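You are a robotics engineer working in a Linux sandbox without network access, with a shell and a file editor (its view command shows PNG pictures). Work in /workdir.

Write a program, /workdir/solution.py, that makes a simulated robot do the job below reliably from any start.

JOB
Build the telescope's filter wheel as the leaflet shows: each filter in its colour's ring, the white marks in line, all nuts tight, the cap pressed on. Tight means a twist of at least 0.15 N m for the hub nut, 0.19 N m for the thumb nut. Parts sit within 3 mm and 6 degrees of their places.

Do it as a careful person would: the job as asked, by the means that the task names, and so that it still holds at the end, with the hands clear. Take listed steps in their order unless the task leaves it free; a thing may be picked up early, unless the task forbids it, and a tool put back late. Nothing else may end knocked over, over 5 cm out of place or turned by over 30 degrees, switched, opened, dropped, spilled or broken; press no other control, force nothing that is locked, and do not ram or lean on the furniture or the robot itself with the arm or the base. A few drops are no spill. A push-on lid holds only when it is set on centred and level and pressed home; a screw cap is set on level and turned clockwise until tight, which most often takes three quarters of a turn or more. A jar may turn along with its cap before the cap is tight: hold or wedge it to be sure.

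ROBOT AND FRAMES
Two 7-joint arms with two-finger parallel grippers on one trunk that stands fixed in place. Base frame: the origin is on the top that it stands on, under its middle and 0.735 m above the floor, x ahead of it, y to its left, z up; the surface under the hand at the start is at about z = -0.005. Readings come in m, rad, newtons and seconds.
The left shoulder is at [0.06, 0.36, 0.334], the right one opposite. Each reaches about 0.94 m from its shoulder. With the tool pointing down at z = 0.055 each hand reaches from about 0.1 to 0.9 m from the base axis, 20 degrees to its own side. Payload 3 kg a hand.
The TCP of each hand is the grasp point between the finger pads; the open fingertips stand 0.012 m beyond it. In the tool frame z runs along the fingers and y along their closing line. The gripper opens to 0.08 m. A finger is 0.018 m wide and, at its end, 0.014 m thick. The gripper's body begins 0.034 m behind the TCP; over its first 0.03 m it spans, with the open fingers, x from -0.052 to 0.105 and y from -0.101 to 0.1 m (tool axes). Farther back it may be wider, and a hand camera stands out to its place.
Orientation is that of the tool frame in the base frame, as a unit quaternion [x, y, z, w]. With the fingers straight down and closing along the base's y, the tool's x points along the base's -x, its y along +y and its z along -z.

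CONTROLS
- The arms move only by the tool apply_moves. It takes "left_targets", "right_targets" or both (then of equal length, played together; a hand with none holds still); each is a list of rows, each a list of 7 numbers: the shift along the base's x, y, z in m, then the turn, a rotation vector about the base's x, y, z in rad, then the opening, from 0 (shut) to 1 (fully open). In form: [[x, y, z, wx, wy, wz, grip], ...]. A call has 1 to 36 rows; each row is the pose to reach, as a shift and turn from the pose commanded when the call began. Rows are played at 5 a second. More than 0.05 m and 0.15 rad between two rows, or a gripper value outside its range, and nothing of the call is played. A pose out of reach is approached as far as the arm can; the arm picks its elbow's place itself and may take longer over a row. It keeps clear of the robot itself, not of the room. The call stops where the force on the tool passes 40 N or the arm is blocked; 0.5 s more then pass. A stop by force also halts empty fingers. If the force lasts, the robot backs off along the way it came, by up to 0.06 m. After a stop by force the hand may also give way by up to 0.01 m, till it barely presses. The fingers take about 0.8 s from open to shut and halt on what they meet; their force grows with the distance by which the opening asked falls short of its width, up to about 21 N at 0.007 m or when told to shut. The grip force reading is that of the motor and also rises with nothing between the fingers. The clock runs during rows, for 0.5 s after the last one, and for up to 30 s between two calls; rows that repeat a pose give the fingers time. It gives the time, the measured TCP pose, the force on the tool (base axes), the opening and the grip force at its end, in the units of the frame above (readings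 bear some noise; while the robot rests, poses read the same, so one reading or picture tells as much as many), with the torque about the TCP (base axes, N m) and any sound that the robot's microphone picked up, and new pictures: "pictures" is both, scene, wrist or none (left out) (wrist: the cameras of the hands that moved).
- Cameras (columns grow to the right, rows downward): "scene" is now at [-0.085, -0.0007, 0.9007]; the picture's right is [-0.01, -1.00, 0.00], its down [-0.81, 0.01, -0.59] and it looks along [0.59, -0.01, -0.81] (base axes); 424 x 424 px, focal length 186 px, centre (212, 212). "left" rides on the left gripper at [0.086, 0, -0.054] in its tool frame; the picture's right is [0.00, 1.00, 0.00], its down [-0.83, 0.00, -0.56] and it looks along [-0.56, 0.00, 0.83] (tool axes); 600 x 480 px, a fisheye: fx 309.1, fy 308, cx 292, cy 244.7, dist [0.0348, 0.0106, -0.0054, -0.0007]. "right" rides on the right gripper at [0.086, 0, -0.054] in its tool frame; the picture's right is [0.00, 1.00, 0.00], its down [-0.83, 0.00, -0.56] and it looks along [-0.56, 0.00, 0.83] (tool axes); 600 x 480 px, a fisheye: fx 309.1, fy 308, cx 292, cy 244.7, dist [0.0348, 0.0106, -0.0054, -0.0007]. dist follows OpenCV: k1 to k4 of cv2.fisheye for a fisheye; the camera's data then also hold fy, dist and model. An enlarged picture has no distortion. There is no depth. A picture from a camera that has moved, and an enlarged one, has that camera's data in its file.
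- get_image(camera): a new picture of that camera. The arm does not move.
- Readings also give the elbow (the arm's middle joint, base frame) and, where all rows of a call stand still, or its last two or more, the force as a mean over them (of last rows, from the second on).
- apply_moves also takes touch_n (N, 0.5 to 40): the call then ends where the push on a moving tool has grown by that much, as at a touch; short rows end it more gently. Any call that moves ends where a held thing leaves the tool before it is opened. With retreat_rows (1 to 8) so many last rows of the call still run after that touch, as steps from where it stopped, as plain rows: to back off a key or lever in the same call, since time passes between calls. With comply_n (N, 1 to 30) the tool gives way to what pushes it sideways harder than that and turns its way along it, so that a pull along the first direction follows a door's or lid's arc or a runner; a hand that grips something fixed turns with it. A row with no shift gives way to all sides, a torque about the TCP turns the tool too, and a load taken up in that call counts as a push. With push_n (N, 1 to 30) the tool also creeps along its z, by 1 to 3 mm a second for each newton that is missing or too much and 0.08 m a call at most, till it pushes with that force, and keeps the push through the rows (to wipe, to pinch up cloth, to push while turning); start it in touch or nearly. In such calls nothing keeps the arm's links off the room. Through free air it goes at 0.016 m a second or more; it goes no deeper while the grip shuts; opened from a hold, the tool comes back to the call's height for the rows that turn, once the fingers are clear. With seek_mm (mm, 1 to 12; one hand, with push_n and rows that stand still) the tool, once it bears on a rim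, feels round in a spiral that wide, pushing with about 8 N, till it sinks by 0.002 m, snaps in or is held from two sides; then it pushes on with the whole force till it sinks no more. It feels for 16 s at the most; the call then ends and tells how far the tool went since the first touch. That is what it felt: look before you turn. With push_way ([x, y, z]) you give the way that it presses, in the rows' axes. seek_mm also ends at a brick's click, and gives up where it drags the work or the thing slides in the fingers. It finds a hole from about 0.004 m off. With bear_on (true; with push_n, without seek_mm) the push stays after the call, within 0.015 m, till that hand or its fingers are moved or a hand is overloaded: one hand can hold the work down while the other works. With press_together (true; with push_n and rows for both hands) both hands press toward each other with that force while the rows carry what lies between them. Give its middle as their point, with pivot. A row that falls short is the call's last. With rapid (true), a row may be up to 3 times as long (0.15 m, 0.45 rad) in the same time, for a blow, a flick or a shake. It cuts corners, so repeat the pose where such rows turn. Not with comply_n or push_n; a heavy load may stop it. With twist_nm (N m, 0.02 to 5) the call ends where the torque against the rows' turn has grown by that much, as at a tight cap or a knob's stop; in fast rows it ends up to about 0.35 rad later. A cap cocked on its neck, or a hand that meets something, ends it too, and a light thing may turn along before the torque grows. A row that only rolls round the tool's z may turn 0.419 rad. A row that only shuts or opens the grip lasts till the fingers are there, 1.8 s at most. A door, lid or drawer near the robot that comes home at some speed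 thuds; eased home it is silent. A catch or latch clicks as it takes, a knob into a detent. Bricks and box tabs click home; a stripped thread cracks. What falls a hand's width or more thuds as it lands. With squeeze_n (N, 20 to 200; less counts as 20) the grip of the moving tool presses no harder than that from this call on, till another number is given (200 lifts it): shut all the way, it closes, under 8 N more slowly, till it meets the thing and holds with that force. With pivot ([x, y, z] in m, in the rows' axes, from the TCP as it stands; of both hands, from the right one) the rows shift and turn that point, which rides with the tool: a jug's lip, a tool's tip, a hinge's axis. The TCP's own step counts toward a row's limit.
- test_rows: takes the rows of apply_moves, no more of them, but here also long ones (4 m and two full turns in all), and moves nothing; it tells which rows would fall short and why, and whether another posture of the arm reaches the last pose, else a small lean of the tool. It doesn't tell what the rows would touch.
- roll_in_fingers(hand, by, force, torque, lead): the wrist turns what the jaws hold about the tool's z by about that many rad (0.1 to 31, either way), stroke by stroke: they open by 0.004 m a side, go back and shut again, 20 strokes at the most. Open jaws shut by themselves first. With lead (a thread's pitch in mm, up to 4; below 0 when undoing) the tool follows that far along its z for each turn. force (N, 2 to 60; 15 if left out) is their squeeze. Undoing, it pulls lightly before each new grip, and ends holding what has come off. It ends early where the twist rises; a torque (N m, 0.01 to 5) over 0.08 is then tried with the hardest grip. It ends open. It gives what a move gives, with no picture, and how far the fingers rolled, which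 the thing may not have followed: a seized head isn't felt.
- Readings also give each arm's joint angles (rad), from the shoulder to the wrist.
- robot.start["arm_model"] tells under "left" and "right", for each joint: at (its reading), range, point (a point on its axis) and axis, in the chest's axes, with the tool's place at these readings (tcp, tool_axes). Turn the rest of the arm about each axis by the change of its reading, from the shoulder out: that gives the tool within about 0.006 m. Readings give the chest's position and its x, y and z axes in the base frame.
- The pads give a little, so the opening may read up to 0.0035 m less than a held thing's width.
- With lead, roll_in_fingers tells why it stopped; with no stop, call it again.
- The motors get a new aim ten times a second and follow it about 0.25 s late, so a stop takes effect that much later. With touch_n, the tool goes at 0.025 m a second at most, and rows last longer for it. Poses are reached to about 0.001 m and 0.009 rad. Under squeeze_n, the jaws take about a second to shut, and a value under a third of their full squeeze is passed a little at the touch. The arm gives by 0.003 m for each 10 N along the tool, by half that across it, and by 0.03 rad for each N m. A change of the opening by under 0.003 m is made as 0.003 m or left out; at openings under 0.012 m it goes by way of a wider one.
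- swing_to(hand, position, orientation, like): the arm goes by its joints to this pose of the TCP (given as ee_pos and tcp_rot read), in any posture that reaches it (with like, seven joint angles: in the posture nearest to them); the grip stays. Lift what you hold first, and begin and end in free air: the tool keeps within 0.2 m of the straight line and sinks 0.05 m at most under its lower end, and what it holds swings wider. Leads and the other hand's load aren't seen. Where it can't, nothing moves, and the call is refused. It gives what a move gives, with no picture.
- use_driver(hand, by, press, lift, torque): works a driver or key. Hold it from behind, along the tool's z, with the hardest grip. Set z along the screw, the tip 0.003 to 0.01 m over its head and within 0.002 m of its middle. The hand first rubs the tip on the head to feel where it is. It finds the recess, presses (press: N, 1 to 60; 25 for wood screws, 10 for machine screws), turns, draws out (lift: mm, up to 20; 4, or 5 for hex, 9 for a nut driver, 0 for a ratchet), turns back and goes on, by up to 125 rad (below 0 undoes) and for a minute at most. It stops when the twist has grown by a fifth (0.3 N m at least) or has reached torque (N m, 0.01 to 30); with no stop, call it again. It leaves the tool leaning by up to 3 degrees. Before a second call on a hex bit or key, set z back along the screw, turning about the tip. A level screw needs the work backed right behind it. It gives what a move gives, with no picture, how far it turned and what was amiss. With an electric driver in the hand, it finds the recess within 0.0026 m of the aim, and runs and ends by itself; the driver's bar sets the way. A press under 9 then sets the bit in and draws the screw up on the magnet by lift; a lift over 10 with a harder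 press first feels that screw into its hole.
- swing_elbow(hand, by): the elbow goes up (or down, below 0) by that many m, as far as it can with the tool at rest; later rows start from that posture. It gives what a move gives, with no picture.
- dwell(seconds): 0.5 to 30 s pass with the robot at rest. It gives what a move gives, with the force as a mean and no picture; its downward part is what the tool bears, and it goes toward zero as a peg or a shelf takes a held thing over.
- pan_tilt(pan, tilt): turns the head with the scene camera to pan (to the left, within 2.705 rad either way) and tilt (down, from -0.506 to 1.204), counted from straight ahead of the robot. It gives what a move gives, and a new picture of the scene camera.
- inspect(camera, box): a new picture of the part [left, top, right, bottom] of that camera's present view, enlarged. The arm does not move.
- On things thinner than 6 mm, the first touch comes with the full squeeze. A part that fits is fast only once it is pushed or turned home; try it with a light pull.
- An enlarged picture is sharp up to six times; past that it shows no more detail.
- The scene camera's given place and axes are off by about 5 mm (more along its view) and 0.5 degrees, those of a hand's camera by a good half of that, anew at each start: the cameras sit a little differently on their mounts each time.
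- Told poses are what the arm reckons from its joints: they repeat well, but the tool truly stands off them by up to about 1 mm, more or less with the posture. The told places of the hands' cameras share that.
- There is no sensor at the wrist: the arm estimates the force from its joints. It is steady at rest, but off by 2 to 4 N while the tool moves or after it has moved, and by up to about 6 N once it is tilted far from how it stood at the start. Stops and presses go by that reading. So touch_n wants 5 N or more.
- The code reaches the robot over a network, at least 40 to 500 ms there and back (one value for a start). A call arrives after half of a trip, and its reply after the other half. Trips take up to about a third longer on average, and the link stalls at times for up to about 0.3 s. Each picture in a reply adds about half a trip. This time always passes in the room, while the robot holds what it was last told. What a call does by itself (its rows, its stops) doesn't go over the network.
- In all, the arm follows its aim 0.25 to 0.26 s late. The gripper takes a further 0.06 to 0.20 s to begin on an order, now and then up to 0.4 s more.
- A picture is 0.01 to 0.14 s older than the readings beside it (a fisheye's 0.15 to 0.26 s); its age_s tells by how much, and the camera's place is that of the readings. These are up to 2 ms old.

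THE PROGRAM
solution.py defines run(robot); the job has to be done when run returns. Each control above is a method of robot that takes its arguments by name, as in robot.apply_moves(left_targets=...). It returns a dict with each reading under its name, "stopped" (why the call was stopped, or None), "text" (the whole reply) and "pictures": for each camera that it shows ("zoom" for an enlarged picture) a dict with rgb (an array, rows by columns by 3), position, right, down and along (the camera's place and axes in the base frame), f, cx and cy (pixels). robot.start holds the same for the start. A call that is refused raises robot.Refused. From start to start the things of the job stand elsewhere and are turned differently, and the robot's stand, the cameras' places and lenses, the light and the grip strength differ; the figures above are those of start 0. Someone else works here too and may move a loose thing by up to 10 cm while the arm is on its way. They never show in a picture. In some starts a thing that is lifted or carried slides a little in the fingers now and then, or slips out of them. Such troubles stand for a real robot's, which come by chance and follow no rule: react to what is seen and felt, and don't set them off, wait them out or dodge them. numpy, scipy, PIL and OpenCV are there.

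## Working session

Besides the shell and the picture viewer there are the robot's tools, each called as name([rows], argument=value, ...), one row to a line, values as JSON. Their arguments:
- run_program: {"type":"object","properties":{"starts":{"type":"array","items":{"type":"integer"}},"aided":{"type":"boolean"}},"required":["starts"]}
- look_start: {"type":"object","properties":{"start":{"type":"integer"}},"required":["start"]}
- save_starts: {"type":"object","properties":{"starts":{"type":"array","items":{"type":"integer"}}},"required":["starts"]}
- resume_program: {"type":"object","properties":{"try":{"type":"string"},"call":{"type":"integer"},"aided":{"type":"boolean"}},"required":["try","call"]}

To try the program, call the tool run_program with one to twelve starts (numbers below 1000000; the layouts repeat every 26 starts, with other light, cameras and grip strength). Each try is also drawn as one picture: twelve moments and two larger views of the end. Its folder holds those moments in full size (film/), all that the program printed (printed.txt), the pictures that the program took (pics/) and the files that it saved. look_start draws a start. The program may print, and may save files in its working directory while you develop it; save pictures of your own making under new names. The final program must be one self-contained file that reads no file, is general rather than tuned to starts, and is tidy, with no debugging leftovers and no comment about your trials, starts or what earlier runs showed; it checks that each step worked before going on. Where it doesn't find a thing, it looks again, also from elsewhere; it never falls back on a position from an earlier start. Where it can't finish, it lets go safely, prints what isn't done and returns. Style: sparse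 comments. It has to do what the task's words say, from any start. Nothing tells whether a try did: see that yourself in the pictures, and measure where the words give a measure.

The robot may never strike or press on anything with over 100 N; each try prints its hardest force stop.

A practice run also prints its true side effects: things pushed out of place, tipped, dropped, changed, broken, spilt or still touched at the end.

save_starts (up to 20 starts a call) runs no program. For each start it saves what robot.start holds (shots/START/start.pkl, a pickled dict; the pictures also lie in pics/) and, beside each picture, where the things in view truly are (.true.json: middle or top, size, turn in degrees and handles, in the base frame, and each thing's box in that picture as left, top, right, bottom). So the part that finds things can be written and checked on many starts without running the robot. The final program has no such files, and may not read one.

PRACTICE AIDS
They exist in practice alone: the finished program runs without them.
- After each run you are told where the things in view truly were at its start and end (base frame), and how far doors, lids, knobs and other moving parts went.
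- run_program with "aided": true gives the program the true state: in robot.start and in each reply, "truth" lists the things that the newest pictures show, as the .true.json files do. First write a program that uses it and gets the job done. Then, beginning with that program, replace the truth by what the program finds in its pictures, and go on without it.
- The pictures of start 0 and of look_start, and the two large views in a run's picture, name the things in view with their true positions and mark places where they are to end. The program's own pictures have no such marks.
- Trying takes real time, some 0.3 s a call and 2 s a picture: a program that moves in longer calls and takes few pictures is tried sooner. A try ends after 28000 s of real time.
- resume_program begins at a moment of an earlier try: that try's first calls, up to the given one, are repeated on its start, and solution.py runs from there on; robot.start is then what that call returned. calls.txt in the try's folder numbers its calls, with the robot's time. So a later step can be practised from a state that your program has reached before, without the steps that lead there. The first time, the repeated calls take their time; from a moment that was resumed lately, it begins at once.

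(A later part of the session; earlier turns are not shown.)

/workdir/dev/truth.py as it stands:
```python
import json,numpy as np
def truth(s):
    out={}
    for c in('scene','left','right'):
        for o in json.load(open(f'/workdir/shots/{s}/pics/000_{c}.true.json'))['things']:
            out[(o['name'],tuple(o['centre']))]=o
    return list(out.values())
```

```bash
cd /workdir && cat src/60_finder.py
```

```text
# ---------------------------------------------------------------- finding the parts

# The quality of a match that shows a part anywhere, and where it is expected.
SEEN, CONFIRMED = 0.52, 0.44


def middle_of(shape, pose):
    return carry(pose, 0.01 * UP), 1.15 * shape.radius + 0.018


class Finder:
    def __init__(self, bench):
        self.bench, self.leaflet_shots = bench, {}

    def view_pose(self, arm, point, yaw, tilt, distance):
        return hand_pose(point, yaw, tilt) @ frame(distance * np.array([0.45, 0, -0.893]) - arm.lens_in_tool[:3, 3])

    def screened(self, shot, part):
        shot = copy.copy(shot)
        shot.screens = shot.screens + [(other.shape, other.pose) for other in self.bench.standing(but=part)
                                       if part.seated and other.seated and other.pose[2, 3] > part.pose[2, 3] - 0.003
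                                       and other is not part.base]
        return shot

    def survey(self):
        for arm in self.bench.arms:
            arm.opening = 0.0
            arm.rise(0.33 - arm.aim[2, 3])
        for arm in self.bench.arms:
            self.look_at_leaflet(arm)
        if self.bench.leaflet is None:
            raise Setback("the leaflet's stand is not to be found")

    def look_at_leaflet(self, arm):
        """Finds the stand, which is in the arms' way, and takes its paper as the camera's white."""
        for x, y in ((0.57, 0.15), (0.52, 0.02), (0.57, 0.32)):
            self.bench.travel(arm, hand_pose((x, y * arm.outward, 0.34), 0, 0.85))
            shot = arm.shoot()
            pose, share = find_leaflet(shot, arm.table)
            if share > 0.7:
                paper = carry(pose, [on_sheet(across, up) for across in (-0.19, -0.075, 0.055, 0.192)
                                     for up in (0.06, 0.105, 0.145, 0.24)])
                arm.white = np.median(shot.colours(paper[None, shot.sees(paper)])[0], 0)
                self.bench.leaflet, self.leaflet_shots[arm] = pose, shot
                return

    def calibration_views(self, arm, part):
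        point = part.pose[:3, 3]
        views = [self.view_pose(arm, point, arm.bearing(point) - arm.outward * yaw, tilt, 0.19) for yaw, tilt in
                 ((-1.5, 0), (-1.5, 0.6), (0, 0.6), (0, -0.2), (1.5, 0), (1.5, 0.6), (3, 0.6), (3, -0.1))]
        return [view for view, cost in zip(views, self.bench.strain_now(arm, views)) if np.isfinite(cost)]

    def calibrate(self, arm):
        """Measures how the camera sits on the hand, and the table's height, on a part seen from all sides."""
        part = max((part for part in self.bench.parts if part.shape.folds),
                   key=lambda part: len(self.calibration_views(arm, part)) - arm.stretch(part.pose[:3, 3]))
        shots, places = [], []
        for view in self.calibration_views(arm, part):
            self.bench.travel(arm, view)
            shots.append(arm.shoot(*middle_of(part.shape, part.pose)))
            pose, quality = match(shots[-1], part.shape, part.pose, 0.025)
            if quality < 0.45:
                self.lose(part)
            places.append(pose[:3, 3])
        slopes = np.vstack([np.hstack([np.eye(3), -shot.pose[:3, :3]]) for shot in shots])
        rough = np.linalg.lstsq(slopes, np.concatenate(places), rcond=None)[0]
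        for shot in shots:
            shot.mount = arm.mount @ frame(rough[3:])
        pose, share = fit(shots, part.shape, level(*rough[:3], yaw_of(pose)), LEVEL, 0.003, calibrate=True)
        if share < 0.65 or len(shots) < 4:
            self.lose(part)
        arm.mount, arm.table, part.pose = shots[0].mount, pose[2, 3], pose
        if arm in self.leaflet_shots:
            self.leaflet_shots[arm].mount = arm.mount
            self.bench.leaflet = fit([self.leaflet_shots[arm]], LEAFLET, self.bench.leaflet, LEVEL, 0.015)[0]

    def lose(self, part):
        self.bench.forget(part)
        raise Setback(f"the {part.name} is not where it was")

    def viewpoints(self, parts):
        for part in parts:
            if not part.known and part.pose[:3, 3].any():
                arm = min(self.bench.arms, key=lambda arm: arm.stretch(part.pose[:3, 3]))
                point = np.r_[part.pose[:2, 3], arm.table]
                for tilt in (0.45, 0.1):
                    yield arm, self.view_pose(arm, point, arm.bearing(point), tilt, 0.33)
        for stations in ([(0.57, 0.15, 0.33, 0.6), (0.7, 0.17, 0.27, 0.2)],
                         [(0.68, 0.38, 0.28, 0.25), (0.45, 0.38, 0.33, 0.55)],
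                         [(0.55, 0.0, 0.33, 0.7), (0.72, 0.02, 0.25, 0.0), (0.78, 0.25, 0.22, 0.0)]):
            for arm in sorted(self.bench.arms, key=lambda arm: abs(arm.aim[1, 3])):
                for x, y, z, tilt in stations:
                    yield arm, hand_pose((x, y * arm.outward, z), 0, tilt)

    def search(self, parts):
        """Looks from one place after another till all these parts are found."""
        for part in parts:
            if part.fell:
                places = [part.pose[:3, 3]] + [part.pose[:3, 3] + 0.19 * heading(yaw) for yaw in YAWS[::4]]
                any(self.examine(part, place) for place in places)
        for arm, view in self.viewpoints(parts):
            if not all(part.known for part in parts) and np.isfinite(self.bench.strain_now(arm, [view])[0]):
                arm.opening = 0.0
                self.bench.travel(arm, view)
                shot = arm.shoot()
                self.review(arm, shot)
                self.discover_large(arm, shot)
                self.discover_small(arm, shot, [part for part in parts if not part.shape.folds and not part.seated])
        for part in parts:
            if part.fell and part.known:
                self.examine(part, part.pose[:3, 3])

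    def views_round(self, arm, point):
        """Up to three views of a point, as far apart as the arm has room for."""
        views = np.array([self.view_pose(arm, point, yaw, tilt, 0.25) for yaw in YAWS[::2] for tilt in (0, 0.45, 0.85)])
        eyes = (views @ arm.lens_in_tool)[:, :3, 3]
        usable = self.bench.off_leaflet(np.linspace(point, eyes, 20)).min(0) > 0.002
        apart = np.where(usable & np.isfinite(self.bench.strain_now(arm, views)), 1 + norm((eyes - point)[:, :2]), 0)
        chosen = []
        while len(chosen) < 3 and apart.max() > 0.04:
            chosen.append(views[apart.argmax()])
            apart = np.minimum(apart, norm(eyes - eyes[apart.argmax()]))
        return sorted(chosen, key=arm.wrist_yaw)

    def examine(self, part, place):
        """Looks round a place for a fallen part; tells whether it is there."""
        bench, shape = self.bench, part.shape
        arm = min(bench.arms, key=lambda arm: arm.stretch(place))
        middle, shots = np.r_[place[:2], arm.table], []
        for view in self.views_round(arm, middle):
            arm.opening = 0.0
            bench.travel(arm, view)
            shots.append(arm.shoot(middle, 0.11 + shape.radius))
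            shots[-1].screens = bench.things(but=part)
        for pose, quality in match_fallen(shots, shape, part.colour, middle, 0.12) if len(shots) > 1 else []:
            agreement = np.mean([paint_share(shot, shape, pose) if shape.folds
                                 else colour_of(shot, shape, pose) == part.colour for shot in shots])
            core = carry(pose, circle(0.62 * shape.radius, shape.height / 2, 12)[:, :3])
            if quality > SEEN and agreement > 0.6 and np.mean(bench.off_parts(core, bench.things(but=part)) < 0) < 0.3:
                bench.note(part, pose)
                part.fell = False
                return True
        return False

    def candidates(self, shot, shape, height, step, turns=(0.0,)):
        """Likely places of a shape in a wide picture that no known thing accounts for."""
        along = shot.pose[:3, 2]
        centre = shot.eye + along * (height - shot.eye[2]) / along[2]
        for pose, score in itertools.islice(sweep([shot], shape, spun(frame(centre), turns), 0.3, step), 40):
            ray = np.linspace(pose[:3, 3], shot.eye, 60)
            if (score > 0.3 and shot.sees(carry(pose, shape.edges[:, :3])).mean() > 0.7
                    and self.bench.off_leaflet(ray).min() > 0.002
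                    and self.bench.off_parts(ray[0], self.bench.things()) > shape.radius / 2):
                yield pose, score

    def discover_large(self, arm, shot):
        for part in self.bench.parts:
            shape = part.shape
            if shape.folds and not part.known and (part is self.bench.top or not part.seated):
                turns = np.arange(0, TURN / shape.folds, 0.087)
                height = arm.table + part.seated * part.seat[2, 3]
                for rough, _ in itertools.islice(self.candidates(shot, shape, height, 0.003, turns), 2):
                    close = arm.shoot(*middle_of(shape, rough))
                    ways = [match(close, shape, way) for way in spun(rough, np.arange(shape.folds) * TURN / shape.folds)]
                    pose, quality = max(ways, key=lambda way: way[1] + paint_share(close, shape, way[0]))
                    if quality > SEEN and paint_share(close, shape, pose) > 0.6:
                        self.bench.note(part, pose)
                        break

    def discover_small(self, arm, shot, parts):
        shapes = {THUMB_NUT if part.is_nut else part.shape for part in parts if not part.known}
        places = [place for shape in shapes for place in self.candidates(shot, shape, arm.table, 0.0015)]
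        tried = []
        for rough, _ in sorted(places, key=lambda place: -place[1]):
            missing = [part for part in parts if not part.known]
            if missing and all(norm(rough[:3, 3] - place) > 0.02 for place in tried):
                tried.append(rough[:3, 3])
                close = arm.shoot(*middle_of(CAP, rough))
                pose, quality, shape = max(((*match(close, shape, rough), shape) for shape in (FILTER, CAP, THUMB_NUT)),
                                           key=lambda guess: guess[1])
                colour = colour_of(close, shape, pose)
                for part in missing:
                    if quality > SEEN and part.colour == colour and shape is (THUMB_NUT if part.is_nut else part.shape):
                        self.bench.note(part, pose)
                        break

    def review(self, arm, shot):
        """Forgets the loose parts that should show in a wide picture and are gone."""
        for part in self.bench.standing():
            ray = np.linspace(carry(part.pose, 0.008 * UP), shot.eye, 100)
            if (not part.seated and part.stands_on(arm.table) and unit(ray[-1] - ray[0])[2] > 0.55
                    and shot.sees(carry(part.pose, part.shape.edges[:, :3])).mean() > 0.9
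                    and min(self.bench.off_leaflet(ray).min(),
                            self.bench.off_parts(ray, self.bench.things(but=part)).min()) > 0.015
                    and match(shot, part.shape, part.pose)[1] < SEEN
                    and match(arm.shoot(*middle_of(part.shape, part.pose)), part.shape, part.pose)[1] < 0.48):
                self.bench.forget(part)

    def measure(self, arm, part):
        """Looks closely at a part from where the hand is and notes its pose."""
        shot = arm.shoot(*middle_of(part.shape, part.pose))
        if part.seated:
            pose, quality = match(self.screened(shot, part), part.shape, part.pose)
        elif part.stands_on(arm.table):
            pose, quality = match(shot, part.shape, level(*part.pose[:2, 3], arm.table, yaw_of(part.pose)))
        else:
            shot.screens = self.bench.things(but=part)
            pose, quality = fit([shot], part.shape, part.pose, NEARBY, 0.003)
            part.fell = quality < SEEN
        if quality < (CONFIRMED if norm((pose - part.pose)[:2, 3]) < 0.005 and not part.fell else SEEN):
            self.lose(part)
        self.bench.note(part, pose)
        return shot
```

```bash
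cd /workdir && head -c 29000 src/70_job.py
```

```text
# ---------------------------------------------------------------- the job

TIGHT_NM, THREAD_RAD, NUT_OPENING = 0.32, 6 * TURN, 0.033
UPRIGHT_REACH, SEAT_PLAY = 0.775, 0.0018


class Job:
    def __init__(self, robot):
        self.robot = robot
        self.bench = Bench(robot)
        self.finder = Finder(self.bench)

    # -- taking and leaving

    def approach(self, arm, part, grip):
        """Goes over a part and makes sure that it and its neighbours are still there."""
        before = part.pose
        self.bench.travel(arm, shifted(before @ grip, part.hover * UP))
        arm.open_to(part.shape.width + GRIP_PLAY)
        shot = self.finder.measure(arm, part)
        known = len(self.bench.standing())
        self.finder.review(arm, shot if part.shape.folds else arm.shoot())
        if norm(part.pose[:2, 3] - before[:2, 3]) > 0.005 or len(self.bench.standing()) < known:
            raise Setback("something has been moved")

    def take(self, arm, part, grip):
        self.approach(arm, part, grip)
        tool = part.pose @ grip
        way_in = unit(UP - tool[2, 1] * tool[:3, 1])
        arm.move(shifted(tool, 0.03 * way_in), 0.015)
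        if arm.move(tool, 0.005, touch_n=9) and arm.tool[2, 3] > tool[2, 3] + 0.003:
            raise Setback("the fingers met something")
        arm.open_to(0)
        arm.held, arm.hold, arm.heard = part, inverse(arm.tool) @ part.pose, ""
        arm.hold[1, 3] = 0
        arm.rise(0.012, 0.006)
        self.check_hold(arm)

    def return_to(self, part):
        """Grips a part that is already in its seat; gives the arm."""
        plan = self.bench.plan_carry(part, part.pose, part.pose, UPRIGHT if part.is_nut else FETCHING)
        if not plan:
            raise Setback(f"the {part.name} is out of reach")
        arm, grip = plan
        self.bench.travel(arm, shifted(part.pose @ grip, 0.07 * UP))
        arm.open_to(part.shape.width + GRIP_PLAY)
        self.finder.measure(arm, self.bench.top)
        arm.move(shifted(part.pose @ grip, part.proud * UP), 0.005, touch_n=9)
        arm.open_to(0)
        return arm

    def check_grip(self, arm):
        part = arm.held
        if arm.gap < part.shape.width / 2:
            part.pose, part.fell, arm.held = arm.tool @ arm.hold, True, None
            self.bench.forget(part)
            raise Setback(f"the {part.name} is not in the fingers")

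    def check_hold(self, arm):
        """Measures how the held part sits in the fingers; tells whether it has slid."""
        self.check_grip(arm)
        shape = arm.held.shape
        shot = arm.shoot(*middle_of(shape, arm.tool @ arm.hold))
        shot.screens = []
        expected = arm.tool @ arm.hold
        pose, share = fit([shot], shape, expected, LOOSE if shape.folds else NEARBY, 0.002)
        if share < 0.8:
            x, y, z = arm.tool[:3, :3].T
            slides = [(k * shift, k * turn) for k in (-2, -1, 1, 2)
                      for shift, turn in ((0.003 * x, 0 * x), (0.003 * z, 0 * x), (0 * x, 0.1 * y), (0 * x, 0.07 * UP))]
            pose, share = max([(pose, share + 0.05)] + [fit([shot], shape, nudged(expected, *slide), LOOSE, 0.005)
                                                        for slide in slides], key=lambda result: result[1])
        if share < 0.55:
            raise Setback(f"the {arm.held.name} sits badly in the fingers")
        arm.hold = inverse(arm.tool) @ pose
        return norm(pose[:3, 3] - expected[:3, 3]) > 0.001 or norm(turn_between(expected, pose)) > 0.03

    def best_placing(self, arm, goal):
        """The goal, turned if the held part is round so that the arm brings it there most easily."""
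        goals = spun(goal, [0] if arm.held.shape.folds else YAWS)
        tools = goals @ inverse(arm.hold)
        costs = 0.3 * np.abs([arm.wrist_yaw(tool) - arm.wrist_yaw(arm.aim) for tool in tools])
        for lift in (0.002, arm.table + CARRY_HEIGHT - goal[2, 3]):
            costs += self.bench.strain(arm, shifted(tools, lift * UP), arm.gap + RELEASE_PLAY, self.bench.things())
        return goals[costs.argmin()] if np.isfinite(costs).any() else None

    def let_go(self, arm, rise=0.06):
        if arm.opening == 0:
            arm.open_to(arm.gap + RELEASE_PLAY + 0.001)
        arm.held = None
        arm.move(shifted(arm.tool, rise * UP), 0.012)

    def set_down(self, arm, spots):
        """Sets the held part on the table; one held sideways is set on its edge, to fall onto its foot."""
        part, tilt = arm.held, np.pi - lean_of(arm.hold)
        if tilt > 1.1:
            arm.hold = inverse(hand_pose(0.017 * UP, 0, 0.8) if tilt < 2.2 else hand_pose(0.014 * UP, 0))
        lift = max(0.001 - carry(inverse(arm.hold), hand_points(arm.gap)[0])[:, 2].min(), 0) * UP
        placings = (self.best_placing(arm, shifted(spot, lift)) for spot in spots)
        spot = next((shifted(pose, -lift) for pose in placings if pose is not None), None)
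        if spot is None:
            raise Setback(f"there is no room to set the {part.name} down")
        self.bench.travel(arm, shifted(spot, CARRY_HEIGHT * UP) @ inverse(arm.hold))
        arm.move(shifted(spot, 0.012 * UP) @ inverse(arm.hold), 0.005, touch_n=9)
        if tilt < 1.1:
            with contextlib.suppress(Setback):
                self.check_hold(arm)
        if arm.held is None:
            raise Setback(f"the {part.name} has slipped out")
        arm.feel_down(spot @ inverse(arm.hold))
        part.pose, part.fell = spot, tilt > 1.1
        self.let_go(arm)

    def hand_over(self, giver):
        """Passes an overturned part to the other hand, which takes it from the right side; gives that arm."""
        bench, part = self.bench, giver.held
        taker = next(arm for arm in bench.arms if arm is not giver)
        closing = inverse(giver.hold)[:3, 1]
        grips = [grip_on(part.shape, np.arctan2(closing[1], closing[0]) + side, 0) for side in (0, np.pi)]
        meetings = [(pose @ inverse(giver.hold), pose @ grip) for x in (0.56, 0.64, 0.72) for grip in grips
                    for pose in spun(frame((x, 0, 0.17), (giver.outward * TURN / 4, 0, 0)), YAWS)]
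        offers, takes = np.swapaxes([pair for pair in meetings if min(tool[2, 0] for tool in pair) > 0.5], 0, 1)
        costs = bench.strain_now(giver, offers) + bench.strain_now(taker, takes)
        if np.isinf(costs).all():
            raise Setback(f"there is no room to turn the {part.name} over")
        offer, take = offers[costs.argmin()], takes[costs.argmin()]
        bench.travel(giver, offer)
        self.check_grip(giver)
        taker.opening = part.shape.width + GRIP_PLAY
        bench.go(taker, take @ frame(-0.12 * UP))
        taker.move(take @ frame(-0.03 * UP), 0.015)
        taker.move(take, 0.004, touch_n=9)
        taker.open_to(0)
        if taker.gap > part.shape.width / 2:
            giver.open_to(part.shape.width + GRIP_PLAY)
            giver.held, taker.held, taker.hold = None, part, inverse(take) @ offer @ giver.hold
        for arm in (giver, taker):
            arm.move(arm.aim @ frame(-0.13 * UP), 0.012)
        return giver if giver.held else taker

    def stand_up(self, part):
        """Puts a part that lies on its side or its head back on its foot."""
        overturned = lean_of(part.pose) > 2.2
        plan = self.bench.plan_carry(part, part.pose, part.pose, OVERTURNED if overturned else SIDEWAYS)
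        if not plan:
            raise Setback(f"the {part.name} can't be gripped as it lies")
        self.take(plan[0], part, plan[1])
        arm = self.hand_over(plan[0]) if overturned else plan[0]
        self.set_down(arm, self.bench.free_spots(part, arm.tool, arm.table))
        self.finder.search([part])
        if lean_of(part.pose) > 0.9 or not part.known:
            raise Setback(f"the {part.name} does not stand yet")

    def bring_within_reach(self, part, kinds):
        """The arm and grip that take the part to its seat; it is first moved on the table if need be."""
        bench = self.bench
        for _ in range(4):
            goal = shifted(part.goal, part.proud * UP)
            plan = bench.plan_carry(part, part.pose, goal, kinds)
            if plan:
                return plan
            fitters = [arm for arm in bench.arms if bench.plan_carry(part, goal, goal, kinds, [arm])] or bench.arms
            fetch = bench.plan_carry(part, part.pose, part.pose, FETCHING)
            if not fetch:
                bench.cramped = True
                continue
            arm, grip = fetch
            spots = [spot for spot in bench.free_spots(part, part.pose, arm.table)
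                     if 0.4 < arm.stretch(spot[:3, 3]) < 0.78 and bench.off_leaflet(spot[:3, 3]) > 0.09
                     and min(other.stretch(spot[:3, 3]) for other in fitters) < 0.76]
            self.take(arm, part, grip)
            self.set_down(arm, (spot for spot in spots if bench.plan_carry(part, spot, goal, kinds)))
        raise Setback(f"the {part.name} is out of reach")

    def pick_out_hub_nut(self, part):
        """The nuts differ only in height, which is felt with the fingertips."""
        while not part.felt:
            others = [nut for nut in self.bench.standing(but=part) if nut.is_nut and not nut.felt]
            nearest = min([part, *others], key=lambda nut: min(arm.stretch(nut.pose[:3, 3]) for arm in self.bench.arms))
            part.pose, nearest.pose = nearest.pose, part.pose
            arm, grip = self.bring_within_reach(part, UPRIGHT)
            self.approach(arm, part, grip)
            on_table = shifted(part.pose @ grip, -part.shape.tips * UP)
            touches = []
            for opening, height in ((part.shape.width + GRIP_PLAY, 0.0), (0.0, 0.011)):
                arm.open_to(opening)
                arm.move(shifted(on_table, 0.02 * UP), 0.015)
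                arm.move(shifted(on_table, (height - 0.004) * UP), 0.0015, touch_n=8)
                touches.append(arm.tool[2, 3])
                arm.move(shifted(on_table, 0.022 * UP), 0.01)
            height = touches[1] - touches[0]
            if not 0.0095 < height < 0.0145:
                raise Setback("the nut's height could not be felt")
            if height < 0.012:
                part.felt = True
            elif others:
                part.pose, others[0].pose, others[0].felt = others[0].pose, part.pose, True
            else:
                for nut in self.bench.parts:
                    nut.felt = False
                raise Setback("no nut is as low as the hub nut")

    # -- fitting

    def look_at_stack(self, arm, hover):
        """Measures what is built up, from near a pose where the held part hides little of it."""
        top = self.bench.top
        views = [hover]
        if arm.held.shape.folds:
            views += [shifted(hover, aside * heading(yaw) + 0.03 * UP) for aside in (0.1, 0.15) for yaw in YAWS[::2]]
        showing = [self.finder.screened(arm.camera(view), top).sees(carry(top.pose, top.shape.edges[:, :3])).mean()
                   for view in views]
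        self.bench.travel(arm, views[np.argmax(showing * np.isfinite(self.bench.strain_now(arm, views)))])
        self.check_grip(arm)
        self.finder.measure(arm, top)

    def insert(self, arm, part):
        goal = self.best_placing(arm, shifted(part.goal, part.proud * UP))
        if goal is None:
            raise Setback(f"the {part.name} can't be fitted as it is held")
        rest = inverse(part.goal) @ goal

        def tool_at(height):
            return shifted(part.goal @ rest, height * UP) @ inverse(arm.hold)

        high, low = arm.table + CARRY_HEIGHT - goal[2, 3], part.entry - part.proud + 0.005
        self.look_at_stack(arm, tool_at(high))
        self.check_hold(arm)
        arm.play(arm.glide(arm.tool, tool_at(high), 0.02) + arm.glide(tool_at(high), tool_at(low), 0.012))
        for attempt in range(3):
            if attempt:
                arm.move(tool_at(low), 0.004)
            if self.check_hold(arm):
                arm.move(tool_at(low), 0.003)
                self.check_hold(arm)
            off_axis = norm(arm.hold[:2, 3]) > 0.002 or lean_of(arm.hold) < np.pi - 0.05
            strain = self.bench.strain(arm, [tool_at(0.003)], arm.gap + RELEASE_PLAY, self.bench.things())
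            if part.is_nut and off_axis or np.isinf(strain[0]):
                raise Setback(f"the {part.name} has slid in the fingers")
            arm.move(tool_at(low - 0.003), 0.001)
            height = arm.feel_down(tool_at(0))
            if height > SEAT_PLAY:
                arm.wiggle(tool_at(height))
                height = arm.feel_down(tool_at(0))
            if height < SEAT_PLAY:
                break
        for options in ({"seek_mm": 3}, {}):
            self.check_grip(arm)
            if arm.tool[2, 3] > tool_at(SEAT_PLAY)[2, 3]:
                arm.press(11, **options)
        if arm.tool[2, 3] > tool_at(SEAT_PLAY)[2, 3]:
            raise Setback(f"the {part.name} does not go into its seat")
        part.pose, part.seated, part.turned, arm.held = part.goal, True, 0.0, None

    def draw_near(self, arm):
        """Slides the housing by the part just fitted, if a stud stands too far out to be worked on."""
        bench = self.bench
        loose = [(part.shape, part.pose) for part in bench.standing() if not part.seated]
        studs = carry(bench.housing.pose, [(*stud, 0) for stud in STUDS])
        outline = carry(bench.housing.pose, HOUSING.edges[:, :3] * (1, 1, 0))

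        def cost(shift):
            stretch = np.min([other.stretch(studs + shift) for other in bench.arms], 0).max()
            room = min(bench.off_parts(outline + shift, loose).min(), bench.off_leaflet(outline + shift).min() - 0.05)
            return 5 * max(stretch - UPRIGHT_REACH, 0) + norm(shift) * (1 if room > 0.015 else 100)

        shift = min((length * heading(yaw) for length in (0, 0.01, 0.02, 0.03, 0.04) for yaw in YAWS), key=cost)
        if shift.any():
            arm.move(shifted(arm.tool, shift), 0.004)
            bench.note(bench.housing, shifted(bench.housing.pose, shift))

    def stroke_round(self, arm, part, axis):
        """The longest run of yaws, clockwise, through which the hand can turn round a nut."""
        yaws = arm.middle_yaw(axis) + 0.14 * np.arange(18, -19, -1)
        yaws = yaws[np.isfinite(self.bench.strain(arm, [hand_pose(axis, yaw) for yaw in yaws],
                                                  NUT_OPENING, self.bench.things(but=part)))]
        stroke = max(np.split(yaws, np.flatnonzero(np.diff(yaws) < -0.2) + 1), key=len)
        if len(stroke) < 4:
            raise Setback(f"there is no room to turn the {part.name}")
        return stroke

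    def screw_down(self, arm, part):
        """Turns a nut on stroke by stroke, bearing down so that the housing can't turn along."""
        start = np.r_[arm.tool[:2, 3], (part.goal @ grip_on(part.shape, 0, 0))[2, 3] + part.proud]
        stroke = self.stroke_round(arm, part, start - part.proud * UP)
        arm.open_to(NUT_OPENING)
        if not stroke[-1] - 0.14 < arm.wrist_yaw(arm.tool) < stroke[0] + 0.14:
            self.bench.travel(arm, hand_pose(start, np.median(stroke)))
        stroke = stroke[max(0, len(stroke) - 20) // 2:][:20]
        firm = 0.0
        while firm < 4:
            if part.turned > THREAD_RAD + 4 * TURN:
                part.turned = THREAD_RAD
                raise Setback(f"the {part.name} does not get tight")
            place = start - part.proud * min(part.turned / THREAD_RAD, 1) * UP
            arm.move(hand_pose(place, stroke[0]))
            arm.open_to(0)
            before = arm.wrist_yaw(arm.tool)
            stopped = arm.play([hand_pose(place, yaw) for yaw in stroke[1:]], push_n=10, twist_nm=TIGHT_NM)
            part.turned += before - arm.wrist_yaw(arm.tool)
            # Short of the thread's end, a stop is most often only noise in the torque reading.
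            firm += stopped * (1 if part.turned > THREAD_RAD else 0.35)
            arm.open_to(NUT_OPENING)

    def press_home(self, arm):
        for force in (28, 30):
            arm.press(force, rows=14)
            if "snap" in arm.heard:
                return

    def sits(self, arm, part):
        shot = arm.shoot(*middle_of(part.shape, part.goal))
        pose, quality = match(self.finder.screened(shot, part), part.shape, part.goal)
        error = inverse(part.goal) @ pose
        if (quality < SEEN or norm(error[:3, 3]) > 0.002 or abs(yaw_of(error)) > 0.08
                or abs(self.bench.housing.pose[2, 3] - arm.table) > 0.004):
            return False
        part.pose = pose
        return True

    def view_stack(self, arm):
        """Goes over what is built up, to see it from another side than the hand last did."""
        views = [hand_pose(carry(self.bench.top.pose, 0.11 * UP), arm.wrist_yaw(arm.aim) + yaw) for yaw in YAWS[4:-6]]
        self.bench.travel(arm, views[self.bench.strain_now(arm, views).argmin()])

    def check_seats(self, arm, parts):
        """Looks, if need be from several sides, whether parts sit where they belong."""
        for look in range(3):
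            if look:
                self.view_stack(arm)
            self.finder.measure(arm, parts[0] if parts[0].shape is COVER else parts[0].base)
            parts = [part for part in parts if not self.sits(arm, part)]
            if not parts:
                return
        parts[0].seated, parts[0].done, parts[0].fell = False, False, True
        self.bench.forget(parts[0])
        raise Setback(f"the {parts[0].name} is not in its seat")

    def fit_part(self, part):
        if part.seated:
            arm = self.return_to(part)
        else:
            if lean_of(part.pose) > 0.9:
                self.stand_up(part)
            if part.shape is HUB_NUT:
                self.pick_out_hub_nut(part)
            arm, grip = self.bring_within_reach(part, UPRIGHT if part.is_nut else FITTING)
            if part.shape is COVER:
                self.view_stack(arm)
                self.check_seats(arm, self.bench.joined(part.base)[1:])
            self.take(arm, part, grip)
            self.insert(arm, part)
        if part.shape.folds:
            self.draw_near(arm)
        elif part.is_nut:
            self.screw_down(arm, part)
        elif part.shape is CAP:
            self.press_home(arm)
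        self.let_go(arm, 0.1 if part.shape.folds else 0.07)
        self.check_seats(arm, [part])
        part.done, self.bench.cramped = True, False

    # -- the whole

    def clear_hands(self):
        for arm in self.bench.arms:
            if arm.held:
                with contextlib.suppress(Setback):
                    self.check_grip(arm)
            if arm.held:
                self.finder.search([self.bench.top])
                self.set_down(arm, self.bench.free_spots(arm.held, arm.tool @ arm.hold, arm.table))
            elif arm.aim[2, 3] < arm.table + CARRY_HEIGHT:
                self.let_go(arm)

    def persist(self, step, needed, wanted=()):
        """Tries a step till it works; parts that are only wanted are looked for just once."""
        for _ in range(8):
            try:
                self.clear_hands()
                sought = needed + [part for part in wanted if not part.missed and part not in needed]
                self.finder.search(sought)
                for part in sought:
                    part.missed += not part.known
                for part in needed:
                    if part.missed:
                        raise (DeadEnd if part.missed > 1 else Setback)(f"the {part.name} is not to be found")
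                return step()
            except (Setback, self.robot.Refused) as setback:
                print(f"Trying again: {setback}.")
        raise DeadEnd("a step failed too often")

    def build(self):
        bench = self.bench
        self.persist(self.finder.survey, [])
        for arm in bench.arms:
            self.persist(lambda: self.finder.calibrate(arm), [bench.housing, bench.wheel, bench.cover])
        for part in bench.parts[1:]:
            self.persist(lambda: self.fit_part(part), [part.base, part], bench.parts)

    def finish(self):
        with contextlib.suppress(Setback):
            self.clear_hands()
        for arm in self.bench.arms:
            with contextlib.suppress(Setback):
                self.bench.park(arm)


def run(robot):
    job = Job(robot)
    try:
        job.build()
    except (DeadEnd, robot.Refused) as reason:
        print(f"Giving up: {reason}.")
    job.finish()
    left_over = [part.name for part in job.bench.parts if not part.done]
    print(f"Not done: {', '.join(left_over)}." if left_over else "The filter wheel is built.")
```

```bash
cd /workdir && cat dev/dbg.py dev/h_slip.py dev/h_drop.py; ls runs | tail -30; grep -v '^ *#' runs/021_start5/log.txt | grep -v ' # ' | wc -l
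```

```text
import sys,time,pickle,traceback
np.set_printoptions(suppress=True,linewidth=250,precision=2)
_LOG=open('log.txt','w'); _S={'n':0,'t':0,'pic':0,'d':0,'truth':[]}; _SHOTS=[]
def show(p): return '[%.1f %.1f %.1f y%.1f l%.1f]'%(*(p[:3,3]*1e3),np.degrees(yaw_of(p)),np.degrees(lean_of(p)))
def _f(x):
    if isinstance(x,np.ndarray) and x.shape==(4,4): return show(x)
    if isinstance(x,np.ndarray) and x.ndim==1 and len(x)>3: return '%d values %.2f..%.2f'%(len(x),x[0],x[-1])
    if isinstance(x,Part): return x.name
    if isinstance(x,Arm): return x.side
    if isinstance(x,Shot): return 'pic%d'%x.number
    if isinstance(x,Shape): return ([k for k,v in globals().items() if v is x]+['shape'])[0]
    if isinstance(x,(float,np.floating)): return '%.4g'%x
    if isinstance(x,(tuple,list)): return '('+' '.join(map(_f,x))+')' if len(x)<5 else '(..)'
    return str(x)[:30]
def log(*a): print('%4d %6.1f '%(_S['n'],_S['t'])+' '*_S['d'],*a,file=_LOG,flush=True)
class Spy:
    def __init__(s,r): s.r=r; s.start=r.start; s.Refused=r.Refused
    def __getattr__(s,k):
        f=getattr(s.r,k)
        def g(**kw):
            o=f(**kw); _S['n']+=1; _S['t']=o.get('time_s') or _S['t']
            if o.get('truth'): _S['truth']=o['truth']
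            h=kw.get('hand') or ('left' if 'left_targets' in kw else 'right')
            x=[l[:90] for l in o['text'].split('\n') if not l.startswith(('left_','right_','chest','head','time_s','left joints','right joints','stopped','picture'))]
            if k not in('dwell','inspect','get_image','test_rows'):
                log('#',h[0],k.replace('apply_moves',''),*['%s=%s'%(a,b) for a,b in kw.items() if 'targets' not in a and a not in('hand','push_way')],np.array(o[h+'_ee_pos'])*1e3,'q7 %.2f'%o[h+'_joint angles'][6],'F',*o[h+'_contact_force'],'Mz',o[h+'_moment'][2],'gap %.1f'%(o[h+'_finger_gap']*1e3),('STOP '+o['stopped'].split(':')[-1][:50]) if o['stopped'] else '',*x)
            elif any('heard' in l for l in x): log('#',k,*x)
            return o
        return g
def _wrap(owner,name,enter=True):
    f=owner[name] if isinstance(owner,dict) else getattr(owner,name,None)
    if f is None: return
    def g(*a,**k):
        args=' '.join(_f(x) for x in (a if isinstance(owner,dict) else a[1:]))
        if enter: log('>',name,args)
        _S['d']+=1
        try: r=f(*a,**k)
        finally: _S['d']-=1
        if r is not None and not(name=='fit' and sys._getframe(1).f_code.co_name in('match','<listcomp>','<genexpr>','match_fallen') or name=='fit' and a[-1] in(.005,.004)): log('<',name,'' if enter else args,'=',_f(r))
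        return r
    if isinstance(owner,dict): owner[name]=g
    else: setattr(owner,name,g)
for _n in('match','fit','colour_of','find_leaflet'): _wrap(globals(),_n,False)
for _c,_skip in((Job,('check_grip','best_placing','persist','build','clear_hands','let_go','approach')),(Finder,('view_pose','screened','viewpoints','candidates','calibration_views','views_round'))):
    for _n in list(vars(_c)):
        if not _n.startswith('_') and _n not in _skip and callable(vars(_c)[_n]) and not isinstance(vars(_c)[_n],staticmethod): _wrap(_c,_n)
_wrap(Arm,'feel_down',False)
_shoot=Arm.shoot
def _sh(self,*a,**k):
    s=_shoot(self,*a,**k); s.number=len(_SHOTS)
    _SHOTS.append(dict(side=self.side,lens={k:v for k,v in s.lens.items() if k!='rgb'},tool=s.tool,mount=s.mount,gap=s.gap,white=s.white,truth=_S['truth'],call=_S['n'],hold=self.hold if self.held else None,table=self.table)); return s
Arm.shoot=_sh
def _init(self,*a): Exception.__init__(self,*a); log('!! SETBACK',*a)
Setback.__init__=_init
_run=run
def run(robot):
    t=time.time()
    try: _run(Spy(robot))
    finally: pickle.dump(_SHOTS,open('shots.pkl','wb')); print('real %.0f s, cpu %.0f, %d pictures'%(time.time()-t,time.process_time(),len(_SHOTS)))
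def _state(job):
    b=job.bench
    return dict(leaflet=b.leaflet,parts=[{k:getattr(p,k) for k in('pose','known','seated','done','felt','missed')} for p in b.parts],
      arms=[{k:getattr(a,k) for k in('mount','table','white','aim','opening')} for a in b.arms])
_fp=Job.fit_part
def _fit_part(self,part):
    pickle.dump(_state(self),open('state_%d.pkl'%_S['n'],'wb')); return _fp(self,part)
Job.fit_part=_fit_part
def restore(robot,file):
    st=dict(pickle.load(open('/workdir/shots/0/start.pkl','rb'))); st.update(robot.start)
    st['pictures']={h:robot.get_image(camera=h)['pictures'][h] for h in('left','right')}
    robot.start=st; job=Job(robot); s=pickle.load(open(file,'rb')); job.bench.leaflet=s['leaflet']
    for o,d in zip(job.bench.parts+job.bench.arms,s['parts']+s['arms']): vars(o).update(d)
    return job
_mf=match_fallen
def match_fallen(shots,*a):
    r=_mf(shots,*a); log('fallen',_f(shots),*[_f(x) for x in r[:3]]); return r
_D={'rng':None,'done':set()}
_play=Arm.play
def _dplay(self,poses,**o):
    if _D['rng'] is None: _D['rng']=np.random.default_rng(int(self.robot.start['left_ee_pos'][0]*1e4)); _D['skip']=set(_D['rng'].permutation([c+' filter' for c in COLOURS])[:3])
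    if self.held and sys._getframe(1).f_code.co_name=='go' and self.held.name not in _D['done']|_D['skip']:
        _D['done'].add(self.held.name); n=len(poses); k=int(_D['rng'].integers(n//3,n+2))
        poses=list(poses)+[poses[-1]]*5
        if k>15: _play(self,poses[:k-10]); poses=poses[k-10:]; k=10
        rows=[[*p[:3,3]-self.aim[:3,3],*turn_between(self.aim,p),0. if i<k else float(self.gap+.006)/.08] for i,p in enumerate(poses[:k+3])]
        self.read(self.robot.apply_moves(**{f"{self.side}_targets":np.round(rows,6).tolist()})); self.open_to(0); self.aim=self.tool
        log('!! DROP',self.held.name); return True
    return _play(self,poses,**o)
Arm.play=_dplay
def _near(p):
    T=[o for o in _S['truth'] if norm(np.array(o['centre'][:2])-p.pose[:2,3])<.03]
    return ' '.join('%s %s z%s'%(o['name'],(np.array(o['centre'][:2])*1e3).round(),o['foot_top_z']) for o in T)
def _run(robot):
    job=Job(robot); b=job.bench
    job.persist(job.finder.survey,[])
    for arm in b.arms: job.persist(lambda:job.finder.calibrate(arm),[b.housing,b.wheel,b.cover])
    job.persist(lambda:None,[],b.parts)
    rng=np.random.default_rng(int(robot.start['left_ee_pos'][0]*1e4))
    for shape in rng.permutation([FILTER,THUMB_NUT,CAP]):
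        part=min((p for p in b.parts if p.shape is shape and p.known),key=lambda p:abs(min(a.stretch(p.pose[:3,3]) for a in b.arms)-.6))
        for tilt,z in ((1.3,.045),(1.3,.16)):
          try:
            job.persist(lambda:job.take(*(lambda a,g:(a,part,g))(*b.plan_carry(part,part.pose,part.pose,FETCHING))),[part]); arm=[a for a in b.arms if a.held][0]
            near=level(.68,.3*arm.outward,0); big=copy.copy(part); big.shape=WHEEL
            spot=[s for s in b.free_spots(big,near,arm.table) if .6<arm.stretch(s[:3,3])<.8][0][:3,3]
            ps=[hand_pose(spot+z*UP,y,tilt) for y in YAWS]; log('!! DROP',part.name); b.travel(arm,ps[b.strain_now(arm,ps).argmin()]); arm.open_to(.05); arm.open_to(0)
            job.persist(lambda:(print('  ',part.name,show(part.pose),_near(part)),job.stand_up(part) if lean_of(part.pose)>.9 else None),[part])
            print('OK',part.name,show(part.pose),_near(part))
          except (Setback,DeadEnd) as e:
            print('FAIL',part.name,e); job.clear_hands(); break
    job.finish()
011_start60
011_start63
011_start64
011_start67
011_start70
012_start6
013_start78
013_start79
013_start85
013_start89
013_start90
013_start92
014_start107
014_start108
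014_start111
014_start116
014_start122
014_start123
015_start123
016_start123
017_start123
018_start123
019_start10
019_start5
020_start10
020_start5
021_start10
021_start13
021_start2
021_start5
1310
```

```bash
cd /workdir && cat dev/lib.py dev/fal.py dev/x3.py dev/ed.py dev/v.py; grep -n '!!' runs/021_start5/log.txt
```

```text
import glob,sys,json,pickle
sys.path.insert(0,'/workdir/dev')
for _f in sorted(glob.glob('/workdir/src/*.py')): exec(compile(open(_f).read(),_f,'exec'))
from mont import mont
from truth import truth
np.set_printoptions(suppress=True,linewidth=170,precision=4)
def loadpic(f):
    p=json.load(open(f[:-4]+'.json')); p['rgb']=cv2.imread(f)[...,::-1].copy()
    for k in('position','right','down','along'): p[k]=np.array(p[k])
    return p
def qpose(p,q): return frame(p,Rotation.from_quat(q).as_rotvec())
def overlay(shot,items,text=''):
    im=np.ascontiguousarray(shot.lens['rgb'][...,::-1]).copy()
    for (shape,pose),col in zip(items,[(0,255,0),(255,0,255),(255,255,0),(0,128,255)]*9):
        for u in shot.project(shot.visible_edges(shape,pose)[:,:3]): cv2.circle(im,(int(u[0]*16),int(u[1]*16)),20,col,-1,cv2.LINE_AA,4)
    cv2.putText(im,text,(4,22),0,.7,(255,255,0),2)
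    return im
def show(p): return '[%.2f %.2f %.2f] yaw %.2f lean %.2f'%(*(p[:3,3]*1e3),np.degrees(yaw_of(p)),np.degrees(lean_of(p)))
def startshots(s):
    d=pickle.load(open(f'/workdir/shots/{s}/start.pkl','rb'))
    return {h:Shot(d['pictures'][h],np.eye(4),qpose(d[h+'_ee_pos'],d[h+'_tcp_rot']),.08) for h in('left','right')}
def tpose(o):
    p=level(*o['centre'][:2],o['foot_top_z'][0],np.radians(o['yaw']))
    return p@level(0,.011,0) if o['name']=='wheel housing' else p

def survey(run):
    d=pickle.load(open(run+'/survey.pkl','rb')); fs=[f for f in sorted(glob.glob(run+'/pics/*.png')) if '/000_' not in f]
    assert len(fs)==len(d['shots'])
    for s,f in zip(d['shots'],fs):
        s['shot']=Shot(dict(s['lens'],rgb=cv2.imread(f)[...,::-1].copy()),np.eye(4),s['tool'],.08); s['file']=f
    T=[]
    for o in d['truth']:
        if not any(o['name']==p['name'] and norm(np.array(o['centre'])-p['centre'])<.02 for p in T): T.append(o)
    return d['shots'],T

def runshots(run):
    d=pickle.load(open(run+'/shots.pkl','rb')); fs=sorted([f for f in glob.glob(run+'/pics/*.png') if '/000_' not in f],key=lambda f:int(f.split('/')[-1].split('_')[0]))
    fs=[f for f in fs if 'scene' not in f][-len(d):]
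    def get(i):
        s=d[i]; sh=Shot(dict(s['lens'],rgb=cv2.imread(fs[i])[...,::-1].copy()),s['mount'],s['tool'],s['gap']); sh.white=s['white']; sh.info=s; sh.file=fs[i]; return sh
    return get,len(d)
def P(x,y,z,yaw=0): return level(x/1e3,y/1e3,z/1e3,np.radians(yaw))
def sheet(ims,cols=3,w=500,h=450,name='/workdir/dev/m.png'):
    out=[]
    for im in ims:
        k=min(w/im.shape[1],h/im.shape[0]); r=cv2.resize(im,None,fx=k,fy=k,interpolation=cv2.INTER_AREA); c=np.zeros((h,w,3),np.uint8); c[:r.shape[0],:r.shape[1]]=r[:h,:w]; out.append(c)
    while len(out)%cols: out.append(out[0]*0)
    cv2.imwrite(name,np.vstack([np.hstack(out[i:i+cols]) for i in range(0,len(out),cols)]))
def crop(sh,p,items=(),r=.03,text=''):
    u=sh.project(np.array(p)); h=int(sh.lens['f']*r/norm(p-sh.eye)); k=400/(2*h)
    im=cv2.warpAffine(np.ascontiguousarray(sh.lens['rgb'][...,::-1]),np.array([[k,0,200-k*u[0]],[0,k,200-k*u[1]]]),(400,400),flags=cv2.INTER_CUBIC)
    for (shape,pose),col in zip(items,[(0,255,0),(255,0,255)]):
        for v in (sh.project(sh.visible_edges(shape,pose)[:,:3])-u)*k+200: cv2.circle(im,(int(v[0]*16),int(v[1]*16)),20,col,-1,cv2.LINE_AA,4)
    cv2.putText(im,text,(4,22),0,.7,(255,255,0),2); return im
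from lib import *
import re,time
NAMES={'wheel housing':HOUSING,'filter wheel':WHEEL,'wheel cover':COVER,'filter cell':FILTER,'dust cap':CAP,'hub nut':HUB_NUT,'thumb nut':THUMB_NUT}
def shape_of(name): return FILTER if 'filter' in name else THUMB_NUT if 'thumb' in name else {'hub nut':HUB_NUT,'dust cap':CAP,'wheel':WHEEL,'cover':COVER}[name]
def cases(pat):
  for run in sorted(glob.glob('/workdir/runs/'+pat)):
    g,n=runshots(run)
    for l in open(run+'/log.txt'):
        m=re.search(r'> examine (.*) \[(.*)\]',l)
        if m: name=m[1]; place=np.array(list(map(float,m[2].split())))
        m=re.search(r'fallen \((.*?)\)',l)
        if m:
            shots=[g(int(x[3:])) for x in m[1].split()]; T={}
            for s in shots:
                for o in s.info['truth']: T[o['name'],tuple(np.round(o['centre'][:2],2))]=o
            yield run[14:],m[1].split()[0],name,np.r_[place[:2],shots[0].info['table']],shots,list(T.values())
from fal import *
C=list(cases(sys.argv[1]))
def one(i):
    run,pic,name,place,shots,T=C[i]; shape=shape_of(name); col=name.split()[0] if shape is FILTER else 'yellow'
    start=[o['centre'] for o in pickle.load(open('/workdir/runs/'+run+'/shots.pkl','rb'))[0]['truth']]+[o['centre'] for s in pickle.load(open('/workdir/runs/'+run+'/shots.pkl','rb'))[:36] for o in s['truth']]
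    me=[o for o in T if NAMES.get(o['name']) is shape and norm(np.array(start)-o['centre']).min()>.004]
    sc=[(NAMES[o['name']],tpose(o)) for o in T if o['name'] in NAMES and o not in me]
    for s in shots: s.screens=sc
    r=match_fallen(shots,shape,col,place,.12)
    r=[x for x in r if np.mean(Bench.off_parts(carry(x[0],circle(.62*shape.radius,shape.height/2,12)[:,:3]),sc)<0)<.3]
    good=lambda p:me and norm(carry(p,shape.height/2*UP)-me[0]['centre'])<.012
    f=lambda x:'l%.0f %.2f %s'%(np.degrees(lean_of(x[0])),x[1],''.join('+' if colour_of(s,shape,x[0])==col else '-' for s in shots))
    g=[x for x in r if good(x[0])]; alt=[x for x in g if x[0][:3,2]@g[0][0][:3,2]<.9]
    print(run,pic,name,'true:',*map(f,g[:1]),'| alt:',*map(f,alt[:1]),'| false:',*map(f,[x for x in r if not good(x[0])][:2]),flush=True)
with multiprocessing.Pool(2) as p: p.map(one,range(len(C)),1)
def sub(f,a,b,n=1):
    f='/workdir/'+f; s=open(f).read(); assert s.count(a)>=1,(f,a); open(f,'w').write(s.replace(a,b) if n==0 else s.replace(a,b,n))
def between(f,a,b,new):
    f='/workdir/'+f; s=open(f).read(); i=s.index(a); j=s.index(b,i+1); open(f,'w').write(s[:i]+new+s[j:])
H,S,V,A,B,F,J=['src/'+n+'.py' for n in('10_head','20_shapes','30_vision','40_arm','50_bench','60_finder','70_job')]
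from lib import *
import sys
get,n=runshots(glob.glob('/workdir/runs/'+sys.argv[1])[0])
ids=[int(a) for a in sys.argv[2:]]
sheet([overlay(get(i),[],str(i)) for i in ids],min(3,len(ids)))
183: 108  164.1     !! DROP wheel
184: 108  164.1     !! SETBACK the arm was stopped on its way
185: 108  164.1  !! SETBACK the wheel is not in the fingers
264: 160  275.7      !! DROP hub nut
265: 160  275.7      !! SETBACK the arm was stopped on its way
266: 160  275.7  !! SETBACK the hub nut is not in the fingers
448: 302  628.1     !! DROP blue filter
449: 302  628.1     !! SETBACK the arm was stopped on its way
450: 302  628.1  !! SETBACK the blue filter is not in the fingers
481: 323  686.7    !! SETBACK the blue filter can't be fitted as it is held
523: 347  724.9     !! SETBACK the blue filter sits badly in the fingers
554: 365  748.6     !! SETBACK the blue filter sits badly in the fingers
561: 369  754.8    !! SETBACK the blue filter sits badly in the fingers
639: 414  810.9     !! DROP purple filter
640: 414  810.9     !! SETBACK the arm was stopped on its way
641: 414  810.9  !! SETBACK the purple filter is not in the fingers
722: 464  913.4     !! DROP black filter
723: 464  913.4     !! SETBACK the arm was stopped on its way
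724: 464  913.4  !! SETBACK the black filter is not in the fingers
1085: 614 1178.9     !! DROP cover
1086: 614 1178.9     !! SETBACK the arm was stopped on its way
1087: 614 1178.9  !! SETBACK the cover is not in the fingers
1196: 680 1327.1    !! SETBACK the cover does not go into its seat
1258: 706 1356.7    !! SETBACK the blue filter is not in its seat
1363: 769 1498.7    !! SETBACK the cover does not go into its seat
1503: 847 1642.6     !! DROP thumb nut 1
1504: 847 1642.6     !! SETBACK the arm was stopped on its way
1505: 847 1642.6  !! SETBACK the thumb nut 1 is not in the fingers
1535: 867 1709.1     !! SETBACK the thumb nut 1 is not in the fingers
1709:1009 2020.5    !! SETBACK the thumb nut 1 is not in its seat
1760:1045 2108.7      !! SETBACK the thumb nut 1 is not where it was
1807:1063 2129.7      !! SETBACK the thumb nut 1 is not where it was
1853:1081 2150.7      !! SETBACK the thumb nut 1 is not where it was
1899:1099 2171.6      !! SETBACK the thumb nut 1 is not where it was
1945:1117 2192.4      !! SETBACK the thumb nut 1 is not where it was
```

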